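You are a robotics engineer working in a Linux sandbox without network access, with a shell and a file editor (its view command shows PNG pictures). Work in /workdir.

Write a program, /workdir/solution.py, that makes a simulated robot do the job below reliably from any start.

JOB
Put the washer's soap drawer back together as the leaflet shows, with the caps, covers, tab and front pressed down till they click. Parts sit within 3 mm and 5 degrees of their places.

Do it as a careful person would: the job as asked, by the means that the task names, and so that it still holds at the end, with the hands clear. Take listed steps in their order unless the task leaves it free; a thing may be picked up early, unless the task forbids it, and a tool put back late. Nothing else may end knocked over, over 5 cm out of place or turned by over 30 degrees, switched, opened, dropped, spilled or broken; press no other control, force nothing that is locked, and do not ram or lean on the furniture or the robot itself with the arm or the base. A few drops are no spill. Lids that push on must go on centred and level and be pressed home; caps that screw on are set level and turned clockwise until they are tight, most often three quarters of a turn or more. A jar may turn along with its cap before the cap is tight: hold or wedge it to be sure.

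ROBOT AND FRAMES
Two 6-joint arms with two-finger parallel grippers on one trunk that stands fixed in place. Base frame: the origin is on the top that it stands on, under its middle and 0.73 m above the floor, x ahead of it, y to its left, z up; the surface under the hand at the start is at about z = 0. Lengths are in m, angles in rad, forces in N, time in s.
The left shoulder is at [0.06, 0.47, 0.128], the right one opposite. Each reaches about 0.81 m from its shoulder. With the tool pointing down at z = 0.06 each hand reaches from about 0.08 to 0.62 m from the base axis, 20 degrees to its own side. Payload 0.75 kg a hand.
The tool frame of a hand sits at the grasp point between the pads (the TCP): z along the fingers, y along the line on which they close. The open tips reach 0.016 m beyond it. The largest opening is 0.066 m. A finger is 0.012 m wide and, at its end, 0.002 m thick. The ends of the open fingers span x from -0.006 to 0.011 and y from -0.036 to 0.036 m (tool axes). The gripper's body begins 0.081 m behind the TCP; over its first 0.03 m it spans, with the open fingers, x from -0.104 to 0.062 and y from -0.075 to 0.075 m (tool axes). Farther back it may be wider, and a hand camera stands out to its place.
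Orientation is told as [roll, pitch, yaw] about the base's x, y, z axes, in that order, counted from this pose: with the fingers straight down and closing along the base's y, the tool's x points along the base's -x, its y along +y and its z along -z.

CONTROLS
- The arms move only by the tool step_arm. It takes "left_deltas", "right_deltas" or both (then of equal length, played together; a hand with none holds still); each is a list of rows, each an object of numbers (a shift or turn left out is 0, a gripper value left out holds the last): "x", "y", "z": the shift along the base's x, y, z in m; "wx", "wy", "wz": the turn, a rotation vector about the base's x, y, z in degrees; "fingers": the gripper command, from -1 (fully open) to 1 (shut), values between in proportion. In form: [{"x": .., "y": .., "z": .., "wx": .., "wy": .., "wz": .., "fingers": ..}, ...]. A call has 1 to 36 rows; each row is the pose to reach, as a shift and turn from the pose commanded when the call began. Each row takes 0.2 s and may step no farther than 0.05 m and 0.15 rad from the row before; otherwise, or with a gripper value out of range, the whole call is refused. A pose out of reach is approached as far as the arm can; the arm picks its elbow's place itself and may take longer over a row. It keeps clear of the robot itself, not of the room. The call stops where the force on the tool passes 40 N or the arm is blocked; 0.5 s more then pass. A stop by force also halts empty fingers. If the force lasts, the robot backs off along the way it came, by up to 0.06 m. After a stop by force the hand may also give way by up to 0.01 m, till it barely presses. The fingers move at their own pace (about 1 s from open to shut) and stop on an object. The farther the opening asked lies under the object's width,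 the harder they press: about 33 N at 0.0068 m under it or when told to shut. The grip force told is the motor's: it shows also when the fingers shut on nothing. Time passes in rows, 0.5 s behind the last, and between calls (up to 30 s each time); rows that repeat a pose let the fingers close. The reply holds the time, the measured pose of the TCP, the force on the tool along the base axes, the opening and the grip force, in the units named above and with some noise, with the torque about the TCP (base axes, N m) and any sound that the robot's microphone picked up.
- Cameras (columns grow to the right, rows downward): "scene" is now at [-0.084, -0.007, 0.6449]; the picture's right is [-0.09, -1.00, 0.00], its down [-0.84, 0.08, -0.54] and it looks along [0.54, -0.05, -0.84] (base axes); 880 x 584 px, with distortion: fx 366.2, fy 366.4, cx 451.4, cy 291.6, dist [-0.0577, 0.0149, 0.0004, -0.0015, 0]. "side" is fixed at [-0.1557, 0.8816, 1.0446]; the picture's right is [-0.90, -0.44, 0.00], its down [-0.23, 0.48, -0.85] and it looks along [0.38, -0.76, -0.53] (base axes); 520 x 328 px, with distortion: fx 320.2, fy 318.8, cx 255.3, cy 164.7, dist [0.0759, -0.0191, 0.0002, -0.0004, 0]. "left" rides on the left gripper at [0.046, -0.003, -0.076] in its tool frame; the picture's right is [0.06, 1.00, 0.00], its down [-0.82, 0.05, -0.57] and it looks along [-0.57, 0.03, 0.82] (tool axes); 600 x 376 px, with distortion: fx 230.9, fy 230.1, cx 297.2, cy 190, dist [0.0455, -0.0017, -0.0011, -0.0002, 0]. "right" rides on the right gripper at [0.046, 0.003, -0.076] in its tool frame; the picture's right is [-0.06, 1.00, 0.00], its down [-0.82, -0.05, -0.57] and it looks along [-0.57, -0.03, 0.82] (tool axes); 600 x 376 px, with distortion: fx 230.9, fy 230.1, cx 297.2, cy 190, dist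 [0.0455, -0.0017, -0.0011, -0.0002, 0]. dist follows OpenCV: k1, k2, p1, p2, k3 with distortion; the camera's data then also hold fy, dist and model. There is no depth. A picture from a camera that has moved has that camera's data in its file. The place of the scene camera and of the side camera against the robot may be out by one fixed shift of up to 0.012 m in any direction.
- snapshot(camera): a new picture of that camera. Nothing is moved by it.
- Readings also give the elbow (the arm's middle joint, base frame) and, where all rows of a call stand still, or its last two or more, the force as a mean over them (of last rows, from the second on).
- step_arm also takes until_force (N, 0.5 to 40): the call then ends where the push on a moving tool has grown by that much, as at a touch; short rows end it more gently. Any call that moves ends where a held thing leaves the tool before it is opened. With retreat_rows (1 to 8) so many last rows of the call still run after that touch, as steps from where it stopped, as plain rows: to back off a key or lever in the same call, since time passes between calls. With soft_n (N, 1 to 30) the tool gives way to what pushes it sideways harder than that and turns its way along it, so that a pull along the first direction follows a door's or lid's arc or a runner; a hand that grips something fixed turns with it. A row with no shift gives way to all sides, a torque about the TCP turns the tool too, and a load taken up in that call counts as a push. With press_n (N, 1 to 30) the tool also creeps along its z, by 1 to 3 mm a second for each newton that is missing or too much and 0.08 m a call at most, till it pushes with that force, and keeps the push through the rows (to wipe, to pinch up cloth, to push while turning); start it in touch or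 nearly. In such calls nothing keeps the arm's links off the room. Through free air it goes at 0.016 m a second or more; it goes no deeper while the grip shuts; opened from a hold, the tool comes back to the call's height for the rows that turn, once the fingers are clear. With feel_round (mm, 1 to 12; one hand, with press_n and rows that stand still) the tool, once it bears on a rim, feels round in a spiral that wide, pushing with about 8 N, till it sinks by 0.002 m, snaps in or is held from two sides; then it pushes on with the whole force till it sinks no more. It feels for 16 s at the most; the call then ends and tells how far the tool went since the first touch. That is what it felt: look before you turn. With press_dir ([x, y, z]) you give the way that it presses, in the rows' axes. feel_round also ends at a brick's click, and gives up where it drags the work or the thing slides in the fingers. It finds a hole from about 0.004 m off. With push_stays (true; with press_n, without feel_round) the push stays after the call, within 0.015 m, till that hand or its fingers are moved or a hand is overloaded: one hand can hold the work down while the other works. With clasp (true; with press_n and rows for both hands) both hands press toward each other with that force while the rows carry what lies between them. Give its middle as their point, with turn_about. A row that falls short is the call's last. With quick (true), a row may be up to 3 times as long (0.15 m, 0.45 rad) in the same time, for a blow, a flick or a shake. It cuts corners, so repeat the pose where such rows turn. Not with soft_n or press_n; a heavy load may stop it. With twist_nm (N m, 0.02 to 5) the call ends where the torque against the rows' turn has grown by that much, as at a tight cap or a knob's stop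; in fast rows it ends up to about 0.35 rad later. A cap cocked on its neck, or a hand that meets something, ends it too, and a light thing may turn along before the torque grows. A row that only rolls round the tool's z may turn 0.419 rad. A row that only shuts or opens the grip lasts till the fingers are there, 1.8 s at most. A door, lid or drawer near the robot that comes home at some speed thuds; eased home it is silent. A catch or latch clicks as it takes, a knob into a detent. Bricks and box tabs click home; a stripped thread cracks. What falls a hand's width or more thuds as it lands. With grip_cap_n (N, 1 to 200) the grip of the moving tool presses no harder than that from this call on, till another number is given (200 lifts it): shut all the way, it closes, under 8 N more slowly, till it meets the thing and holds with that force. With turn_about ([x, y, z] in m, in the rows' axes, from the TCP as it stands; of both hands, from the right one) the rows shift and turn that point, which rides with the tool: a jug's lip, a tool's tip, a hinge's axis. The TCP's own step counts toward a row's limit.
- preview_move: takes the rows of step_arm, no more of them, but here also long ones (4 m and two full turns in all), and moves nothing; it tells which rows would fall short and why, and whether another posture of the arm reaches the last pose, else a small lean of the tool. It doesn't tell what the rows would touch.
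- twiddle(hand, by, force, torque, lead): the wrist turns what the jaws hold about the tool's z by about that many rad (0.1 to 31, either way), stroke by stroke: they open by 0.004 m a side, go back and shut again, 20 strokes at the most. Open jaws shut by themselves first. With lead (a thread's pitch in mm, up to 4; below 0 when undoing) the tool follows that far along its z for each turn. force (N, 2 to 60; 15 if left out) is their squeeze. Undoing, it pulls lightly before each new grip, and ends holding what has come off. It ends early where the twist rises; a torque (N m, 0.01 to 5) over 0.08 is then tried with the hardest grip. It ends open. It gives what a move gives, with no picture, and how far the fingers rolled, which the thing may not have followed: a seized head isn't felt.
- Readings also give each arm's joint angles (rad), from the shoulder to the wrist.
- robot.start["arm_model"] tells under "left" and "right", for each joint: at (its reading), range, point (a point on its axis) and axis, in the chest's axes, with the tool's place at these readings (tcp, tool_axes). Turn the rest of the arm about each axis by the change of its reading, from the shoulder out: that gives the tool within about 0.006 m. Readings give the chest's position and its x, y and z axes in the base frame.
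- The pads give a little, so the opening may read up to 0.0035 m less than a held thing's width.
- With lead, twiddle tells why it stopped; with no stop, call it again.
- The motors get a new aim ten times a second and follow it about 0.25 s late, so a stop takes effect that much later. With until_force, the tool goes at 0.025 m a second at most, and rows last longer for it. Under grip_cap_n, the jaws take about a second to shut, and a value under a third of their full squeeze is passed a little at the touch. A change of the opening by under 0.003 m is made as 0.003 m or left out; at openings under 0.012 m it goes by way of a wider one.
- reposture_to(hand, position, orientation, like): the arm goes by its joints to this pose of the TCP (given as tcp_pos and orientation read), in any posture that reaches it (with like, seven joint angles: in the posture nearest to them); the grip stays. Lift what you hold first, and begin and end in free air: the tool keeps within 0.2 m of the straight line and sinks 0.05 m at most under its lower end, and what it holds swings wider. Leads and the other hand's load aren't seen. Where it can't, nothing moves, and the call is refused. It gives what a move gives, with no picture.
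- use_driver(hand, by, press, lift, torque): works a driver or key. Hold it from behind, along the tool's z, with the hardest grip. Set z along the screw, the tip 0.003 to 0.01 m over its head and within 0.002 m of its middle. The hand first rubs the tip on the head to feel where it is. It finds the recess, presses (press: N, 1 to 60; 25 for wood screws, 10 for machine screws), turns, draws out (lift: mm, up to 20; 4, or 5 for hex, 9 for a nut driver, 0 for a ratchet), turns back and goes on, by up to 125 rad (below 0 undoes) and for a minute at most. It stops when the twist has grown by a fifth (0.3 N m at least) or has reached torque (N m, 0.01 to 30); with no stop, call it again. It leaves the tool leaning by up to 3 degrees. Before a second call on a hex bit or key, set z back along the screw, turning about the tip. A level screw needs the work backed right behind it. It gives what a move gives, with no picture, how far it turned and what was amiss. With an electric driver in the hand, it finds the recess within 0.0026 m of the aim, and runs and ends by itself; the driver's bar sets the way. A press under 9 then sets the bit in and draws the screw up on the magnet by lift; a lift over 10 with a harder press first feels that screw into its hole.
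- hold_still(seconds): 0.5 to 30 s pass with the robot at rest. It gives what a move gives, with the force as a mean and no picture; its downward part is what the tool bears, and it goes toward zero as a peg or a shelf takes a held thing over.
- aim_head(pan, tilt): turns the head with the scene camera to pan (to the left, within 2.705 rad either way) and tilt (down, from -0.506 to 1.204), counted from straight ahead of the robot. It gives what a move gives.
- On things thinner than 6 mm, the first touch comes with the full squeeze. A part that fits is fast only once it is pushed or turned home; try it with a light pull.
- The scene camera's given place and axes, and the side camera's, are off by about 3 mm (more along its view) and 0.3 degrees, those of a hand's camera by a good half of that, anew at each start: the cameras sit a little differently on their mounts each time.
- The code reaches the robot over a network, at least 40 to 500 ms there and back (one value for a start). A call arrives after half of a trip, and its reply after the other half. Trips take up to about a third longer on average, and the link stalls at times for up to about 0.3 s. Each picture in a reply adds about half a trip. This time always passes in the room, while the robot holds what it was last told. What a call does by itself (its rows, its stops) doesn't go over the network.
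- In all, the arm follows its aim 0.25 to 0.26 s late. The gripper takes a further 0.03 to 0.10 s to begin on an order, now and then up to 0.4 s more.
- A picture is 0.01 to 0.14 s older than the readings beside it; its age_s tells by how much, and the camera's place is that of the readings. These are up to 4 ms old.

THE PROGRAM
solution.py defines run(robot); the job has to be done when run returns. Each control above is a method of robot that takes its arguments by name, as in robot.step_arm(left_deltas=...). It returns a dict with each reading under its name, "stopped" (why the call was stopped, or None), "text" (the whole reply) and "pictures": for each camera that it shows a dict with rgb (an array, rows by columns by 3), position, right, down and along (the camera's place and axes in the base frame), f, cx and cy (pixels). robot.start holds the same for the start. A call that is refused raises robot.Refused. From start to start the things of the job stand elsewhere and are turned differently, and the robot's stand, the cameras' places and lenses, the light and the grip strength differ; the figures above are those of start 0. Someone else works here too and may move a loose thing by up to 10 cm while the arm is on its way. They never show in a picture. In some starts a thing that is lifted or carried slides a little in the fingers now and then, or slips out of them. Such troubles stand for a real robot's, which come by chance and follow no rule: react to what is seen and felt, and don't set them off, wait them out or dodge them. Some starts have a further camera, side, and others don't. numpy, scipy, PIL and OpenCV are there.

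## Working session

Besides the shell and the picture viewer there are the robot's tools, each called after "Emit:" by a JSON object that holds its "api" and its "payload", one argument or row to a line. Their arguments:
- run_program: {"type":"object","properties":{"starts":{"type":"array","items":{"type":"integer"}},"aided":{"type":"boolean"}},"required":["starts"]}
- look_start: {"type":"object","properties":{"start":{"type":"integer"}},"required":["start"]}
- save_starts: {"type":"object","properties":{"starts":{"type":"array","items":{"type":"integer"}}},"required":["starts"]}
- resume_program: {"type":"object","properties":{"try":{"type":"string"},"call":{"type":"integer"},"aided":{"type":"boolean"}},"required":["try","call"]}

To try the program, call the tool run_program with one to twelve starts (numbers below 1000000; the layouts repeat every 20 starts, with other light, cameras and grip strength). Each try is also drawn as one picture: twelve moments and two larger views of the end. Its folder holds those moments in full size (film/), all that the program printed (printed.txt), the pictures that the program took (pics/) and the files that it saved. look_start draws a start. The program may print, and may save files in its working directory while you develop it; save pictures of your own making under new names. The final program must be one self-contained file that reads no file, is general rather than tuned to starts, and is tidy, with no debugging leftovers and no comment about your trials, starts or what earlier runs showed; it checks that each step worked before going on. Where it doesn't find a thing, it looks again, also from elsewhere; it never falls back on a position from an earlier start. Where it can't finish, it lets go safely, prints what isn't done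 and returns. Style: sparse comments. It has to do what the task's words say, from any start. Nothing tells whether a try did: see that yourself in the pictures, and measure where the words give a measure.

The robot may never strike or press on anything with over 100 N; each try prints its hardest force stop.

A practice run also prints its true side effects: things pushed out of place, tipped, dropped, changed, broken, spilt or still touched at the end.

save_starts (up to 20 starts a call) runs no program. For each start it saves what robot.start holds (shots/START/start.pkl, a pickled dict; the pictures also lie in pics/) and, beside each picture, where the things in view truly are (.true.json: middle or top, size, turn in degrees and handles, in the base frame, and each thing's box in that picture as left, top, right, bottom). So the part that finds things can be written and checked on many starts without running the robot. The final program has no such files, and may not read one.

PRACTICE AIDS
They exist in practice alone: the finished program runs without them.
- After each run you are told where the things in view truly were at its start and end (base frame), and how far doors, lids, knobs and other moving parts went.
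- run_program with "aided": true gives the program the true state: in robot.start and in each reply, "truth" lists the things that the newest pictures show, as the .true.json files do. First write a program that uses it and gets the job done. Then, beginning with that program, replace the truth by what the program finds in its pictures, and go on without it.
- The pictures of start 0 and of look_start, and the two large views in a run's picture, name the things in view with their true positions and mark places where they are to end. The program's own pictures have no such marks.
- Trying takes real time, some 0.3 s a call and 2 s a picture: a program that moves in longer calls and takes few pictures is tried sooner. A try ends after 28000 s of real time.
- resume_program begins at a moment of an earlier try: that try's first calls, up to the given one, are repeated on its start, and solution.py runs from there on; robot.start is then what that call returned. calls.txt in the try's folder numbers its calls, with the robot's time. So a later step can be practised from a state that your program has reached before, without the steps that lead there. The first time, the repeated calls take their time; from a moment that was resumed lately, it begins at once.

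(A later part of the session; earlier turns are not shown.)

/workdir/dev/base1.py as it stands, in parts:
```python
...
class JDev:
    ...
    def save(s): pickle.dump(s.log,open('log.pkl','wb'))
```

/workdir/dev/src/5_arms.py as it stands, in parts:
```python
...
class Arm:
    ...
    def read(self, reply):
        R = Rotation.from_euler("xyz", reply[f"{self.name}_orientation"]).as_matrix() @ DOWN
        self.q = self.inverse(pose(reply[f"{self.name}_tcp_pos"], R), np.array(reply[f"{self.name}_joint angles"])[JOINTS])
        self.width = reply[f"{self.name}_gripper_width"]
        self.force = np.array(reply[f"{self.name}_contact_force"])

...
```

```bash
cd /workdir/runs/012_start3; sed -n '/PLAN liquid cup/,/GAVE UP liquid/p' debug.txt | cut -c1-170 | head -120
```

```text
[322 625s] PLAN liquid cup right seat cost 0.4 pick yaw -0 lean 8; goal yaw 2 lean 8 cpu 46
[323 631s]     move right 21 miss [ 0.1 -1.1  3.7] 1.2deg F [3.3 2.1 0.5] w 65.3 tcp [ 369.1 -277.4  134.3]
[324 631s]   track right liquid cup ok 77/0.56/23 119/0.97/33 JUMP at [ 322.9 -269.4   44.4] up 1.00 yaw -2 err [ 1.9 -4.4 -0.6]
[324 631s] PICK liquid cup
[325 633s]     move right 3 miss [-0.6 -0.9  2.6] 1.0deg F [ 1.  -0.8  1.1] w 38.2 tcp [ 361.8 -272.4  107.2]
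[325 633s]     settle right 0 miss [-0.5 -0.8  2.6] 1.0deg F [ 1.  -0.8  1.1] w 38.2 tcp [ 361.8 -272.4  107.2]
[326 633s]   track right liquid cup ok 132/0.96/37 134/0.97/37  at [ 322.9 -269.4   44.7] up 1.00 yaw -2 err [ 1.9 -4.4 -0.3]
[327 636s]     slide right [  3.2   1.1 -26.2] F [-0.1 -0.6  1.1] w 38.2 tcp [ 363.5 -269.9   80.4]
[329 640s]     settle right 2 miss [0.4 0.  0.7] 0.1deg F [-0.1 -0.2  1.5] w 38.2 tcp [ 365.9 -271.2   82. ]
[330 642s]     fingers right 0 -> 25.0
[331 644s]     slide right [ 0.  0. 40.] F [ 0.3 -0.2 -2.4] w 25.0 at [ 320.2 -271.4   74.4] up 1.00 yaw -3
[332 644s]   track right liquid cup ok 102/0.94/27 103/0.95/27  at [ 319.9 -271.4   74.6] up 1.00 yaw -3 err [ 1.9 -4.4 -0.4]
[332 644s] INSERT liquid cup
[333 649s]     move left 16 miss [0.1 0.7 8. ] 0.7deg F [-1.6 -0.3 -0.7] w 65.9 tcp [330.1 470.7 198. ]
[334 653s]     move right 15 miss [-0.9  1.2 -2.4] 1.0deg F [2.1 2.9 0.5] w 25.0 seat [ 0.3  1.2 64.1] [ 0.1 -0.9  0.1]
[335 658s]     move left 21 miss [-3.3 -2.   0.5] 1.8deg F [-1.5  2.5 -0.5] w 65.9 tcp [290.8  84.8 173.6]
[336 658s]   track left tub ok 372/0.80/104 377/0.80/105  [373.  -76.4  28.9] err [ 3.  -4.4 -0.1]
[336 658s]   track left liquid cup ok 152/0.73/51 169/0.81/52  seat [ 0.2  1.7 64.2] [ 1.  -1.2  0.2] err [ 2.7 -3.4 -0.1]
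[337 658s]   track right tub ok 166/0.91/44 168/0.92/45  [373.  -76.5  28.9] err [ 3.  -4.5 -0.1]
[337 658s]   track right liquid cup ok 103/0.95/26 103/0.95/26  seat [ 0.2  1.2 64.2] [ 0.9 -1.4  0.4] err [ 2.5 -3.9 -0.2]
[342 671s]     settle right 5 miss [ 0.3 -0.1  0.2] 0.2deg F [0.4 1.6 0.6] w 25.0 seat [ 0.3 -0.2 62.2] [ 0.1 -0.1  0.2]
[343 671s]   track left tub ok 398/0.84/110 403/0.86/110  [373.1 -76.6  28.9] err [ 3.1 -4.6 -0.1]
[343 671s]   track left liquid cup ok 170/0.81/48 151/0.73/48  seat [ 0.4 -0.1 62.1] [ 0.1 -0.1  0.2] err [ 2.6 -3.7 -0.3]
[344 671s]   track right tub ok 151/0.87/41 152/0.87/41  [373.1 -76.5  28.9] err [ 3.1 -4.5 -0.1]
[344 671s]   track right liquid cup ok 106/0.98/27 106/0.98/27  seat [ 0.5 -0.3 62. ] [-0.  -0.2  0.3] err [ 2.6 -3.7 -0.4]
[345 674s]     settle right 1 miss [-0.  -0.  -0.5] 0.3deg F [1.1 1.1 0.5] w 25.0 seat [-0.  -0.  57.5] [-0.1 -0.1  0.3]
[346 676s]     slide right [-0. -0. -5.] F [1.1 1.4 1.1] w 25.0 seat [-0.5 -0.3 51.3] [-0.2 -0.   0.3]
[347 677s]     slide right [ -0.  -0. -10.] F [0.9 2.1 0.1] w 25.0 seat [-0.7 -0.6 40.9] [-0.2 -0.   0.5]
[348 679s]     slide right [ -0.  -0. -10.] F [1.9 2.6 0.4] w 25.0 seat [-1.1 -0.6 31.5] [-0.2 -0.   0.6]
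[349 680s]     slide right [ -0.  -0. -10.] F [1.8 1.1 0.7] w 25.0 seat [-1.3 -0.4 22. ] [-0.1 -0.1  0.6]
[350 682s]     slide right [ -0.  -0. -10.] F [1.6 1.4 0.2] w 25.0 seat [-1.3 -0.5 13.1] [ 0.1 -0.3  0.7]
[351 683s]     slide right [ -0.  -0. -10.] F [ 0.6 -0.5  1.1] w 25.0 seat [-1.1 -0.2  5.4] [ 0.1 -0.3  0.9]
[352 685s]     slide right [-0. -0. -5.] F [ 0.3 -1.1  6.2] w 25.0 seat [-1.1 -0.5  1.7] [ 0.2 -0.4  0.9]
[353 686s]     slide right [-0. -0. -5.] F [-0.3 -1.8 12. ] w 25.0 seat [-0.8 -0.2  1.4] [ 0.4 -0.5  0.9]
[354 688s]     slide right [0.  0.  9.1] F [-0.6 -4.  -0.3] w 25.0 seat [-2.  -1.8  1.7] [ 0.1 -0.3  0.8]
[355 689s]     fingers right 37 -> 37.0
[356 691s]     slide right [-6.   0.6 44.6] F [ 0.2 -0.4 -1.9] w 37.0 tcp [354.9 -17.8 108.5]
[356 691s] CONFIRM liquid cup
[357 691s]   track left tub ok 544/0.86/154 538/0.86/154  [372.9 -76.6  28.9] err [ 2.9 -3.6 -0.1]
[357 691s]   track left liquid cup ok 131/0.93/33 127/0.90/33  seat [-1.1 -0.8  1.6] [ 0.9 -0.7  1.9] err [ 2.7 -4.2  0.3]
[358 691s]   track right tub ok 369/0.88/101 362/0.88/99  [373.  -76.9  28.9] err [ 3.  -3.9 -0.1]
[358 691s]   track right liquid cup ok 106/0.83/27 118/0.84/31 JUMP seat [-2.1  0.   3.6] [-0.1 -0.4 -0.7] err [ 1.8 -3.2  2.2]
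[358 691s] TROUBLE the liquid cup does not sit right
[359 693s]     fingers right 49 -> 49.0
[360 695s]     slide right [-4.8  1.5 39.7] F [-0.5 -3.6 -1.8] w 49.0 tcp [351.4 -15.3 154.4]
[360 695s] PLAN liquid cup right seat cost 0.5 pick yaw 1 lean 9; goal yaw 2 lean 8 cpu 48
[361 696s]     move right 2 miss [ 0.9 -0.3 -6.6] 0.8deg F [2.7 5.1 1.7] w 65.9 tcp [350.5 -17.6 128.2]
[362 696s]   track right liquid cup ok 118/0.83/32 122/0.86/32  seat [-2.1  0.   3.6] [-0.1 -0.3 -0.6] err [ 1.9 -3.2  2.2]
[362 696s] PICK liquid cup
[363 698s]     move right 3 miss [ 0.6 -0.4 -0.2] 0.3deg F [-0.5  0.6  0.9] w 37.9 tcp [354.9 -17.7 103.8]
[363 698s]     settle right 0 miss [ 0.6 -0.4 -0.2] 0.3deg F [-0.5  0.6  0.9] w 37.9 tcp [354.9 -17.7 103.8]
[364 698s]   track right liquid cup ok 112/0.81/29 110/0.80/29  seat [-2.1  0.   3.5] [-0.1 -0.3 -0.7] err [ 1.9 -3.1  2.1]
[365 700s]     slide right [  2.8   0.6 -23.6] F [-0.1  0.6  1.7] w 37.9 tcp [356.8 -16.5  78.7]
[367 705s]     settle right 2 miss [-0.1 -0.6  0.2] 0.1deg F [1.4 1.6 0.6] w 37.9 tcp [357.8 -17.8  80.5]
[368 707s]     fingers right 0 -> 25.0
[369 709s]     slide right [ 0.  0. 40.] F [-1.2 -1.1 -3.1] w 25.0 seat [-3.5 -3.3 31.2] [-1.5  0.5 -1.3]
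[370 709s]   track right liquid cup ok 100/0.93/26 103/0.94/27  seat [-3.4 -4.1 29.9] [-1.4  0.7 -0.1] err [ 2.2 -3.4  0.4]
[370 709s] INSERT liquid cup
[371 712s]     move right 7 miss [-0.5  0.4 -6.1] 0.4deg F [ 2.6  5.9 -0.2] w 25.0 seat [-0.7  0.2 61.4] [-0.3  0.1 -0.2]
[372 713s]     move left 2 miss [-2.5 -2.5  3. ] 1.5deg F [ 1.7 -2.7  1.7] w 65.9 tcp [291.   83.6 175.9]
[373 713s]   track left tub ok 371/0.76/98 422/0.81/113 JUMP [371.5 -80.4  28.9] err [ 2.5 -4.4 -0.1]
[373 713s]   track left liquid cup ok 175/0.83/52 163/0.78/50  seat [ 2.3  4.7 61.6] [ 0.4  0.1 -1.2] err [ 2.3 -2.9  0.9]
[374 713s]   track right tub ok 139/0.87/38 138/0.87/38  [371.5 -80.   28.8] err [ 2.5 -4.  -0.2]
[374 713s]   track right liquid cup ok 103/0.94/26 108/0.97/27  seat [ 2.5  3.5 61.4] [ 0.2 -0.  -1.2] err [ 2.6 -3.6  0.8]
[375 716s]     settle right 1 miss [-0.4  1.1  0.4] 0.4deg F [ 2.7  5.1 -1.6] w 25.0 seat [-0.3  1.2 62.4] [ 0.2  0.2 -0.2]
[376 716s]   track left tub ok 433/0.86/119 430/0.86/119  [371.5 -80.1  28.9] err [ 2.5 -4.1 -0.1]
[376 716s]   track left liquid cup ok 172/0.82/51 175/0.83/53  seat [-0.1  1.3 62.3] [ 0.5  0.1 -0.2] err [ 2.2 -4.2  0.7]
[377 716s]   track right tub ok 143/0.90/38 142/0.89/38  [371.5 -80.   28.9] err [ 2.5 -4.  -0.1]
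[377 716s]   track right liquid cup ok 106/0.96/27 108/0.97/28  seat [ 0.3  0.9 62.4] [ 0.4  0.1 -0.3] err [ 2.6 -4.4  0.8]
[379 722s]     settle right 2 miss [-0.3  0.2 -0.1] 0.2deg F [0.9 2.2 0.6] w 25.0 seat [-0.3  0.2 57.9] [ 0.2 -0.  -0. ]
[380 723s]     slide right [-0. -0. -5.] F [2.1 3.7 0. ] w 25.0 seat [-0.7 -0.5 52.3] [0.1 0.1 0. ]
[381 725s]     slide right [ -0.  -0. -10.] F [2.3 3.7 0.1] w 25.0 seat [-0.5 -0.7 43.6] [ 0.2 -0.   0.3]
[382 726s]     slide right [ -0.  -0. -10.] F [1.8 2.8 0.5] w 25.0 seat [-0.5  0.  35.9] [ 0.5 -0.1  0.6]
[383 728s]     slide right [-0. -0. -5.] F [1.6 3.9 0.2] w 25.0 seat [-0.7 -0.4 29.8] [ 0.4 -0.1  0.6]
[384 729s]     slide right [ -0.  -0. -10.] F [1.4 4.1 1. ] w 25.0 seat [-1.3 -0.8 20.2] [ 0.6 -0.2  0.8]
[385 731s]     slide right [ -0.  -0. -10.] F [1.3 4.1 0.2] w 25.0 seat [-1.2 -0.8 13.4] [ 0.8 -0.2  1. ]
[386 732s]     slide right [-0. -0. -5.] F [0.3 0.7 1.2] w 25.0 seat [-1.  -1.  10.8] [ 0.9 -0.3  1.1]
[387 734s]     slide right [-0. -0. -5.] F [-0.3  2.2  0.6] w 25.0 seat [-0.8 -0.8  6.2] [ 1.1 -0.5  1.1]
[388 735s]     slide right [-0. -0. -5.] F [0.5 0.7 1.2] w 25.0 seat [-0.9 -0.5  2.7] [ 1.1 -0.5  1.2]
[389 736s]     slide right [-0. -0. -5.] F [-0.8 -0.1  7. ] w 25.0 seat [-0.2 -0.6  1.8] [ 1.3 -0.6  1.1]
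[390 738s]     slide right [ 0.   0.  14.3] F [-0.4 -0.8 -1.8] w 25.0 seat [-1.8 -3.5  4.3] [ 0.5 -0.2  1. ]
[390 738s] TROUBLE the liquid cup did not go in
[391 740s]     slide right [ 0.  0. 40.] F [-0.9 -1.3 -1.9] w 25.0 seat [-1.2 -3.4 38.6] [-0.2  0.2  0.1]
[392 740s]   track right liquid cup ok 106/0.96/27 106/0.97/27  seat [-1.2 -3.7 38.7] [-0.3  0.3  0. ] err [ 2.6 -4.7  0.1]
[392 740s] INSERT liquid cup
[393 743s]     move right 7 miss [ 1.  -0.7 -1. ] 0.3deg F [2.1 2.1 0.8] w 25.0 seat [ 1.1 -0.6 66.4] [-0.  -0.1 -0.3]
[394 744s]     move left 2 miss [-3.9  1.2  2.8] 1.2deg F [0.4 0.7 0.3] w 65.9 tcp [287.1  83.2 175.6]
[395 744s]   track left tub ok 422/0.82/113 442/0.85/120  [371.2 -80.7  29. ] err [ 3.2 -1.7 -0. ]
[395 744s]   track left liquid cup ok 168/0.80/49 164/0.79/50  seat [ 1.7  0.5 66. ] [-0.  -0.2 -0.6] err [ 3.3 -3.7 -0.2]
[396 744s]   track right tub ok 133/0.78/34 136/0.84/37  [371.1 -81.2  29. ] err [ 3.1 -2.2 -0. ]
[396 744s]   track right liquid cup ok 100/0.91/26 106/0.97/26  seat [ 1.9  1.3 66.2] [ 0.1 -0.1 -0.6] err [ 3.4 -3.3 -0.2]
[400 755s]     settle right 4 miss [-0.4  0.5 -0.2] 0.3deg F [2.3 3.4 0.2] w 25.0 seat [-0.4  0.5 61.8] [ 0.2 -0.1  0.2]
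[401 755s]   track left tub ok 399/0.82/109 410/0.84/112  [371.1 -81.6  29. ] err [ 3.1 -2.6 -0. ]
[401 755s]   track left liquid cup ok 165/0.78/51 179/0.85/53  seat [ 0.   1.  61.6] [ 0.2 -0.1 -0. ] err [ 2.3 -3.5  0.3]
[402 755s]   track right tub ok 136/0.83/37 126/0.83/35  [371.1 -81.9  28.9] err [ 3.1 -2.9 -0.1]
[402 755s]   track right liquid cup ok 102/0.94/26 106/0.97/27  seat [ 0.4  1.2 61.7] [ 0.3 -0.1 -0.1] err [ 2.6 -3.7  0.3]
[409 772s]     settle right 7 miss [ 0.5 -0.9 -0.6] 0.2deg F [2.1 2.8 1.1] w 25.0 seat [ 0.4 -0.9 57.4] [ 0.1 -0.1  0.1]
[410 774s]     slide right [-0. -0. -5.] F [2.  4.3 0.8] w 25.0 seat [ 0.2 -0.7 54.1] [ 0.1 -0.2  0.1]
[411 775s]     slide right [ -0.  -0. -10.] F [2.1 1.9 0. ] w 25.0 seat [ 0.3 -0.7 45.1] [ 0.3 -0.2  0.3]
[412 776s]     slide right [ -0.  -0. -10.] F [1.  2.7 0. ] w 25.0 seat [-0.6 -0.3 36.1] [ 0.3 -0.2  0.3]
[413 778s]     slide right [-0. -0. -5.] F [1.  1.8 0.9] w 25.0 seat [-0.6 -0.  32.5] [ 0.4 -0.3  0.4]
[414 779s]     slide right [-0. -0. -5.] F [ 1.5  2.  -0.3] w 25.0 seat [-1.2 -1.1 26.4] [ 0.3 -0.3  0.5]
[415 781s]     slide right [-0. -0. -5.] F [1.7 0.2 0.6] w 25.0 seat [-0.7  0.  24.8] [ 0.6 -0.4  0.5]
[416 782s]     slide right [-0. -0. -5.] F [1.  1.1 1.4] w 25.0 seat [-0.7 -0.  21. ] [ 0.7 -0.5  0.6]
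[417 783s]     slide right [-0. -0. -5.] F [2.  0.5 0.3] w 25.0 seat [-0.9 -0.3 15.4] [ 0.8 -0.6  0.8]
[418 785s]     slide right [-0. -0. -5.] F [ 0.1 -1.   1.4] w 25.0 seat [-0.5 -0.2 12. ] [ 0.8 -0.7  0.7]
[419 786s]     slide right [-0. -0. -5.] F [ 0.  -1.   1.1] w 25.0 seat [-0.4 -0.1  6.7] [ 0.8 -0.7  0.9]
[420 787s]     slide right [-0. -0. -5.] F [ 1.  -0.2  3.7] w 25.0 seat [-0.8  0.2  1.6] [ 0.9 -0.6  1. ]
[421 789s]     slide right [-0. -0. -5.] F [-1.  -0.5 11.8] w 25.0 seat [-0.3  0.3  1.1] [ 0.9 -0.8  1. ]
[422 790s]     slide right [ 0.   0.  14.2] F [-0.9 -2.1 -1.5] w 25.0 seat [-2.5 -3.   3.4] [ 0.3 -0.3  0.8]
[423 791s]     fingers right 37 -> 37.0
[424 793s]     slide right [-6.7  0.1 44.5] F [ 0.8  1.  -1.1] w 37.0 tcp [349.1 -24.9 116.7]
[424 793s] CONFIRM liquid cup
[425 793s]   track left tub ok 565/0.88/159 570/0.89/162  [370.7 -82.1  29. ] err [ 3.7 -2.1 -0. ]
[425 793s]   track left liquid cup ok 106/0.73/29 116/0.80/30  seat [-1.5 -1.4  2.1] [ 0.9 -0.3  1.3] err [ 2.6 -3.2  0.9]
[426 793s]   track right tub ok 365/0.88/97 350/0.88/96  [370.9 -82.9  28.8] err [ 3.9 -2.9 -0.2]
[426 793s]   track right liquid cup ok 116/0.90/29 131/0.94/32  seat [-1.5 -0.5  2.5] [0.5 0.1 0.8] err [ 2.6 -3.1  0.9]
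[426 793s] TROUBLE the liquid cup does not sit right
[427 796s]     fingers right 49 -> 49.0
[428 798s]     slide right [-5.8  0.7 39.6] F [ 1.2  0.6 -1.7] w 49.0 tcp [342.7 -22.1 156.3]
```

```bash
cd /workdir/runs; for s in 1 7; do echo == $s; grep -E "PLAN|TROUBLE|GAVE|LOCATE|ROBOT|END|FAILED" 012_start$s/debug.txt | cut -c1-130; done
```

```text
== 1
[2 7s] LOCATE tub
[20 82s] PLAN long cap (bleach) left table cost 0.0 pick yaw -45 lean 0; goal yaw -75 lean 0 cpu 33
[38 116s] PLAN long cap (bleach) right seat cost 0.0 pick yaw 75 lean 0; goal yaw 45 lean 0 cpu 33
[74 189s]   ROBOT ['heard: snap']
[75 191s]   ROBOT ['heard: pop']
[76 192s]   ROBOT ['heard: snap']
[79 194s] PLAN long cap (softener) left table cost 0.0 pick yaw -45 lean 0; goal yaw -74 lean 0 cpu 36
[99 237s] PLAN long cap (softener) right seat cost 0.0 pick yaw 76 lean 0; goal yaw 46 lean 0 cpu 36
[145 330s]   ROBOT ['heard: snap']
[149 333s] PLAN softener cover left table cost 0.3 pick yaw 0 lean 1; goal yaw 2 lean 0 cpu 38
[170 380s] PLAN softener cover right seat cost 0.2 pick yaw 3 lean 0; goal yaw 2 lean 0 cpu 38
[210 465s]   ROBOT ['heard: snap']
[215 470s] PLAN bleach cover left table cost 0.3 pick yaw -0 lean 2; goal yaw 2 lean 0 cpu 41
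[232 507s] PLAN bleach cover right seat cost 0.3 pick yaw 3 lean 0; goal yaw 2 lean 0 cpu 41
[265 579s]   ROBOT ['heard: snap']
[270 584s] PLAN right gate right seat cost 0.3 pick yaw 99 lean 4; goal yaw 93 lean 0 cpu 43
[315 677s] PLAN left gate right seat cost 2.5 pick yaw 99 lean 24; goal yaw 92 lean 24 cpu 45
[317 682s] PLAN left gate right seat cost 2.5 pick yaw 98 lean 24; goal yaw 92 lean 24 cpu 45
[357 753s] PLAN liquid cup right seat cost 0.4 pick yaw 9 lean 7; goal yaw 3 lean 8 cpu 46
[402 847s] TROUBLE the liquid cup does not sit right
[404 852s] PLAN liquid cup right seat cost 0.5 pick yaw 2 lean 9; goal yaw 3 lean 8 cpu 48
[443 919s] TROUBLE no hand can take the release tab as it lies
[443 919s] TROUBLE no hand can take the release tab as it lies
[443 919s] TROUBLE no hand can take the release tab as it lies
[443 919s] TROUBLE no hand can take the release tab as it lies
[443 919s] TROUBLE no hand can take the release tab as it lies
[443 919s] TROUBLE no hand can take the release tab as it lies
[443 919s] GAVE UP release tab
[443 919s] PLAN short cap left seat cost 0.0 pick yaw -60 lean 1; goal yaw -70 lean 0 cpu 152
[480 1022s] TROUBLE the short cap did not go in
[481 1023s]   ROBOT ['left hand out of reach, approached as far as the arm can: row 4 (row 4: the arm is stretched; short by 0.008
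[483 1026s] TROUBLE the left hand was stopped on its way
[512 1077s] TROUBLE no hand has room to press
[514 1080s] TROUBLE no hand has room to press
[516 1084s] TROUBLE no hand has room to press
[518 1088s] TROUBLE no hand has room to press
[518 1088s] GAVE UP short cap
[518 1088s] PLAN front panel right seat cost 0.2 pick yaw 99 lean 1; goal yaw 94 lean 0 cpu 156
[535 1136s]   ROBOT ["left hand out of reach, approached as far as the arm can: row 19 (row 19: the arm would meet the robot's bod
[538 1142s] TROUBLE the right hand was stopped on its way
[544 1163s]   ROBOT ["left hand out of reach, approached as far as the arm can: row 23 (row 23: the arm would meet the robot's bod
[547 1167s] LOCATE tub
[551 1175s] TROUBLE the tub had been moved
[558 1204s]   ROBOT ['right hand out of reach, approached as far as the arm can: row 12 (row 12: the arm is stretched; short by 0.
[558 1204s] TROUBLE the right hand was stopped on its way
[559 1206s]   ROBOT ['right hand out of reach, approached as far as the arm can: row 2 (row 2: the arm is stretched; short by 0.00
[565 1215s] LOCATE tub
[569 1225s]   find FAILED scene tub
[571 1234s]   find FAILED scene tub
[573 1243s] TROUBLE the tub had been moved
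[579 1264s]   ROBOT ['right hand out of reach, approached as far as the arm can: row 2 (row 2: joint 5 at its end (1 is at the sho
[580 1266s]   ROBOT ['right hand out of reach, approached as far as the arm can: row 1 (row 1: joint 5 at its end (1 is at the sho
[581 1267s]   ROBOT ['right hand out of reach, approached as far as the arm can: row 1 (row 1: joint 5 at its end (1 is at the sho
[582 1268s]   ROBOT ['right hand out of reach, approached as far as the arm can: row 1 (row 1: joint 5 at its end (1 is at the sho
[583 1269s]   ROBOT ['right hand out of reach, approached as far as the arm can: row 1 (row 1: joint 5 at its end (1 is at the sho
[584 1270s]   ROBOT ['right hand out of reach, approached as far as the arm can: row 1 (row 1: joint 5 at its end (1 is at the sho
[585 1271s]   ROBOT ['right hand out of reach, approached as far as the arm can: row 1 (row 1: joint 5 at its end (1 is at the sho
[588 1274s]   ROBOT ['right hand out of reach, approached as far as the arm can: row 1 (row 1: joint 5 at its end (1 is at the sho
[589 1275s]   ROBOT ['right hand out of reach, approached as far as the arm can: row 1 (row 1: joint 5 at its end (1 is at the sho
[590 1276s]   ROBOT ['right hand out of reach, approached as far as the arm can: row 1 (row 1: joint 5 at its end (1 is at the sho
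[591 1277s]   ROBOT ['right hand out of reach, approached as far as the arm can: row 1 (row 1: joint 5 at its end (1 is at the sho
[592 1278s]   ROBOT ['right hand out of reach, approached as far as the arm can: row 1 (row 1: joint 5 at its end (1 is at the sho
[593 1279s]   ROBOT ['right hand out of reach, approached as far as the arm can: row 1 (row 1: joint 5 at its end (1 is at the sho
[594 1280s]   ROBOT ['right hand out of reach, approached as far as the arm can: row 1 (row 1: joint 5 at its end (1 is at the sho
[597 1285s] TROUBLE the front panel did not go in
[598 1286s]   ROBOT ['right hand out of reach, approached as far as the arm can: row 2 (row 2: joint 5 at its end (1 is at the sho
[599 1286s] END cpu 186.904881462
== 7
[2 7s] LOCATE tub
[20 79s] PLAN long cap (bleach) left table cost 0.0 pick yaw -52 lean 1; goal yaw -75 lean 0 cpu 33
[39 112s] PLAN long cap (bleach) right seat cost 0.0 pick yaw 74 lean 0; goal yaw 45 lean 0 cpu 34
[66 160s]   ROBOT ['heard: snap']
[71 165s] PLAN long cap (softener) left table cost 0.0 pick yaw -37 lean 0; goal yaw -75 lean 0 cpu 36
[92 205s] PLAN long cap (softener) right seat cost 0.0 pick yaw 75 lean 0; goal yaw 45 lean 0 cpu 36
[123 263s]   ROBOT ['heard: snap']
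[128 267s] PLAN softener cover left table cost 0.3 pick yaw -1 lean 2; goal yaw -0 lean 0 cpu 38
[145 300s] PLAN softener cover right seat cost 0.3 pick yaw -0 lean 0; goal yaw -0 lean 0 cpu 39
[178 362s]   ROBOT ['heard: snap']
[183 367s] PLAN bleach cover left table cost 0.3 pick yaw -0 lean 2; goal yaw -0 lean 0 cpu 41
[203 409s] PLAN bleach cover right seat cost 0.3 pick yaw -1 lean 0; goal yaw -0 lean 0 cpu 41
[231 462s]   ROBOT ['heard: snap']
[236 466s] PLAN right gate right seat cost 0.3 pick yaw 89 lean 5; goal yaw 90 lean 0 cpu 43
[273 535s] TROUBLE the right gate did not go in
[303 580s] PLAN left gate right seat cost 1.2 pick yaw 90 lean 15; goal yaw 89 lean 16 cpu 46
[305 585s] PLAN left gate right seat cost 1.2 pick yaw 88 lean 15; goal yaw 89 lean 16 cpu 46
[342 648s] PLAN liquid cup right seat cost 0.2 pick yaw -0 lean 1; goal yaw 0 lean 0 cpu 47
[354 674s]   ROBOT ['stopped in row 4 (right hand): the held thing left the tool; the commanded pose is now the measured one']
[354 674s] TROUBLE the right hand was stopped on its way
[354 674s] LOCATE liquid cup
[357 678s] PLAN liquid cup right seat cost 0.2 pick yaw 1 lean 1; goal yaw -0 lean 0 cpu 58
[394 750s] PLAN release tab right seat cost 0.1 pick yaw -0 lean 4; goal yaw 0 lean 0 cpu 60
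[396 755s] PLAN release tab right seat cost 0.1 pick yaw -3 lean 4; goal yaw 0 lean 0 cpu 60
[405 768s]   ROBOT ['stopped in row 6 (right hand): the held thing left the tool; the commanded pose is now the measured one']
[405 768s] TROUBLE the right hand was stopped on its way
[407 771s] LOCATE release tab
[411 780s] TROUBLE no hand can take the release tab as it lies
[411 780s] TROUBLE no hand can take the release tab as it lies
[411 780s] TROUBLE no hand can take the release tab as it lies
[411 780s] TROUBLE no hand can take the release tab as it lies
[411 780s] TROUBLE no hand can take the release tab as it lies
[411 780s] GAVE UP release tab
[411 780s] PLAN short cap left seat cost 0.0 pick yaw -60 lean 0; goal yaw -59 lean 1 cpu 156
[447 873s]   ROBOT ['heard: snap']
[452 878s] PLAN front panel right seat cost 0.2 pick yaw 88 lean 5; goal yaw 91 lean 0 cpu 158
[467 918s]   ROBOT ["left hand out of reach, approached as far as the arm can: row 19 (row 19: the arm would meet the robot's body
[470 923s]   ROBOT ['the left forearm leant on something, up to 9 N']
[471 925s]   ROBOT ['the left forearm leant on something, up to 8 N']
[471 925s] TROUBLE the right hand was stopped on its way
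[472 927s]   ROBOT ['the left forearm leant on something, up to 8 N']
[474 933s]   ROBOT ['the left forearm leant on something, up to 8 N']
[476 941s]   ROBOT ['the left wrist leant on something, up to 26 N']
[479 944s]   ROBOT ['the left wrist leant on something, up to 37 N', 'hardest press of base, trunk or arm so far: 36 N']
[479 944s] LOCATE tub
[480 948s]   ROBOT ['the left wrist leant on something, up to 39 N', 'hardest press of base, trunk or arm so far: 38 N']
[481 953s]   ROBOT ['hardest press of base, trunk or arm so far: 38 N']
[482 954s]   ROBOT ['hardest press of base, trunk or arm so far: 38 N']
[483 954s]   find FAILED scene tub
[484 963s]   ROBOT ['hardest press of base, trunk or arm so far: 38 N']
[485 963s]   find FAILED scene tub
[486 972s]   ROBOT ['hardest press of base, trunk or arm so far: 38 N']
[487 972s]   find FAILED scene tub
[488 983s]   ROBOT ['hardest press of base, trunk or arm so far: 38 N']
[489 983s]   find FAILED left tub
[490 993s]   ROBOT ['hardest press of base, trunk or arm so far: 38 N']
[491 993s]   find FAILED left tub
[492 1004s]   ROBOT ['hardest press of base, trunk or arm so far: 38 N']
[493 1004s]   find FAILED left tub
[494 1011s]   ROBOT ['hardest press of base, trunk or arm so far: 38 N']
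[495 1011s]   find FAILED left tub
[496 1023s]   ROBOT ['hardest press of base, trunk or arm so far: 38 N']
[497 1023s]   find FAILED left tub
[498 1031s]   ROBOT ['hardest press of base, trunk or arm so far: 38 N']
[499 1031s]   find FAILED left tub
[500 1038s]   ROBOT ['hardest press of base, trunk or arm so far: 38 N']
[501 1038s]   find FAILED left tub
[501 1038s] TROUBLE the tub is not in sight
[503 1049s]   ROBOT ['hardest press of base, trunk or arm so far: 38 N']
[504 1055s]   ROBOT ['hardest press of base, trunk or arm so far: 38 N']
[505 1058s]   ROBOT ["left hand out of reach, approached as far as the arm can: row 12 (row 12: the arm would meet the robot's bod
[508 1061s]   ROBOT ['the left wrist leant on something, up to 24 N', 'hardest press of base, trunk or arm so far: 38 N']
[508 1061s] LOCATE tub
[509 1066s]   ROBOT ['the left wrist leant on something, up to 24 N', 'hardest press of base, trunk or arm so far: 38 N']
[510 1067s]   ROBOT ['hardest press of base, trunk or arm so far: 38 N']
[511 1067s]   find FAILED scene tub
[512 1076s]   ROBOT ['hardest press of base, trunk or arm so far: 38 N']
[513 1076s] TROUBLE the tub had been moved
[515 1090s]   ROBOT ['hardest press of base, trunk or arm so far: 38 N']
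[516 1095s]   ROBOT ['hardest press of base, trunk or arm so far: 38 N']
[519 1097s]   ROBOT ['right hand out of reach, approached as far as the arm can: row 1 (row 1: joint 5 at its end (1 is at the sho
[520 1098s]   ROBOT ['right hand out of reach, approached as far as the arm can: row 1 (row 1: joint 5 at its end (1 is at the sho
[521 1099s]   ROBOT ['right hand out of reach, approached as far as the arm can: row 1 (row 1: joint 5 at its end (1 is at the sho
[522 1100s]   ROBOT ['right hand out of reach, approached as far as the arm can: row 1 (row 1: joint 5 at its end (1 is at the sho
[523 1101s]   ROBOT ['right hand out of reach, approached as far as the arm can: row 1 (row 1: joint 5 at its end (1 is at the sho
[524 1102s]   ROBOT ['right hand out of reach, approached as far as the arm can: row 1 (row 1: joint 5 at its end (1 is at the sho
[525 1102s]   ROBOT ['right hand out of reach, approached as far as the arm can: row 1 (row 1: joint 5 at its end (1 is at the sho
[528 1104s]   ROBOT ['right hand out of reach, approached as far as the arm can: row 1 (row 1: joint 5 at its end (1 is at the sho
[529 1105s]   ROBOT ['right hand out of reach, approached as far as the arm can: row 1 (row 1: joint 5 at its end (1 is at the sho
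[530 1106s]   ROBOT ['right hand out of reach, approached as far as the arm can: row 1 (row 1: joint 5 at its end (1 is at the sho
[531 1107s]   ROBOT ['right hand out of reach, approached as far as the arm can: row 1 (row 1: joint 5 at its end (1 is at the sho
[532 1108s]   ROBOT ['right hand out of reach, approached as far as the arm can: row 1 (row 1: joint 5 at its end (1 is at the sho
[533 1109s]   ROBOT ['right hand out of reach, approached as far as the arm can: row 1 (row 1: joint 5 at its end (1 is at the sho
[534 1110s]   ROBOT ['right hand out of reach, approached as far as the arm can: row 1 (row 1: joint 5 at its end (1 is at the sho
[537 1112s]   ROBOT ['right hand out of reach, approached as far as the arm can: row 1 (row 1: joint 5 at its end (1 is at the sho
[538 1113s]   ROBOT ['right hand out of reach, approached as far as the arm can: row 1 (row 1: joint 5 at its end (1 is at the sho
[539 1114s]   ROBOT ['right hand out of reach, approached as far as the arm can: row 1 (row 1: joint 5 at its end (1 is at the sho
[540 1115s]   ROBOT ['right hand out of reach, approached as far as the arm can: row 1 (row 1: joint 5 at its end (1 is at the sho
[541 1116s]   ROBOT ['right hand out of reach, approached as far as the arm can: row 1 (row 1: joint 5 at its end (1 is at the sho
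[542 1117s]   ROBOT ['right hand out of reach, approached as far as the arm can: row 1 (row 1: joint 5 at its end (1 is at the sho
[543 1118s]   ROBOT ['right hand out of reach, approached as far as the arm can: row 1 (row 1: joint 5 at its end (1 is at the sho
[546 1120s]   ROBOT ['right hand out of reach, approached as far as the arm can: row 1 (row 1: joint 5 at its end (1 is at the sho
[547 1121s]   ROBOT ['right hand out of reach, approached as far as the arm can: row 1 (row 1: joint 5 at its end (1 is at the sho
[548 1122s]   ROBOT ['right hand out of reach, approached as far as the arm can: row 1 (row 1: joint 5 at its end (1 is at the sho
[549 1123s]   ROBOT ['right hand out of reach, approached as far as the arm can: row 1 (row 1: joint 5 at its end (1 is at the sho
[550 1124s]   ROBOT ['right hand out of reach, approached as far as the arm can: row 1 (row 1: joint 5 at its end (1 is at the sho
[551 1124s]   ROBOT ['right hand out of reach, approached as far as the arm can: row 1 (row 1: joint 5 at its end (1 is at the sho
[552 1125s]   ROBOT ['right hand out of reach, approached as far as the arm can: row 1 (row 1: joint 5 at its end (1 is at the sho
[553 1127s]   ROBOT ['hardest press of base, trunk or arm so far: 38 N']
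[554 1128s]   ROBOT ['hardest press of base, trunk or arm so far: 38 N']
[555 1130s]   ROBOT ['hardest press of base, trunk or arm so far: 38 N']
[555 1130s] TROUBLE the front panel did not go in
[556 1131s]   ROBOT ['right hand out of reach, approached as far as the arm can: row 3 (row 3: joint 5 at its end (1 is at the sho
[557 1131s] END cpu 231.112011088
```

```bash
cd /workdir; cat > dev/sumry.py <<'EOF'
# compact summary of debug logs: sumry.py RUN [starts]
import sys,re,glob
run=sys.argv[1]
for d in sorted(glob.glob(f'/workdir/runs/{run}_start*'),key=lambda s:int(s.split('start')[-1])):
    if len(sys.argv)>2 and d.split('start')[-1] not in sys.argv[2].split(','): continue
    out=[];last=None
    try: L=open(d+'/debug.txt').read().split('\n')
    except: continue
    for l in L:
        m=re.match(r'\[(\d+) (\d+)s\] +(.*)',l)
        if not m: continue
        n,t,s=m.groups()
        if s.startswith('PLAN'):
            p=re.match(r'PLAN (.*) (left|right) (seat|table) cost (\S+)',s)
            s=f"{p[1].replace('long cap ','').replace(' ','_')}:{p[2][0].upper()}{p[3][0]}"+(f'({p[4]})' if float(p[4])>1.5 else '')
        elif s.startswith('ROBOT'):
            if 'hardest' in s and 'leant' not in s: continue
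            s=s[7:-1].replace('heard: ','').replace("'",'').replace('the commanded pose is now the measured one','').replace('out of reach, approached as far as the arm can','OOR')[:75]
        elif s.startswith(('TROUBLE','GAVE','LOCATE','END','Traceback','NOTE')): s=s.replace('TROUBLE','!')[:60]
        elif 'FAILED' in s: s='nofind:'+s.split()[2]
        else: continue
        key=re.sub(r'[\d.]+','',s)[:30]
        if key==last and not s.startswith(('(','snap')): out[-1]+='*'
        else: out.append(f'{n}:{s}')
        last=key
    print('==',d.split('/')[-1],t+'s',' | '.join(out))
EOF
python3 -c "
from PIL import Image
a=Image.open('runs/012_start1/film.png');b=Image.open('runs/012_start7/film.png')
print(a.size)
im=Image.new('RGB',(1280,1200));im.paste(a.crop((0,200,1280,600)),(0,0));im.paste(b.crop((0,200,1280,1000)),(0,400));im.save('v/f12.png')"
```

```text
(1280, 1000)
```

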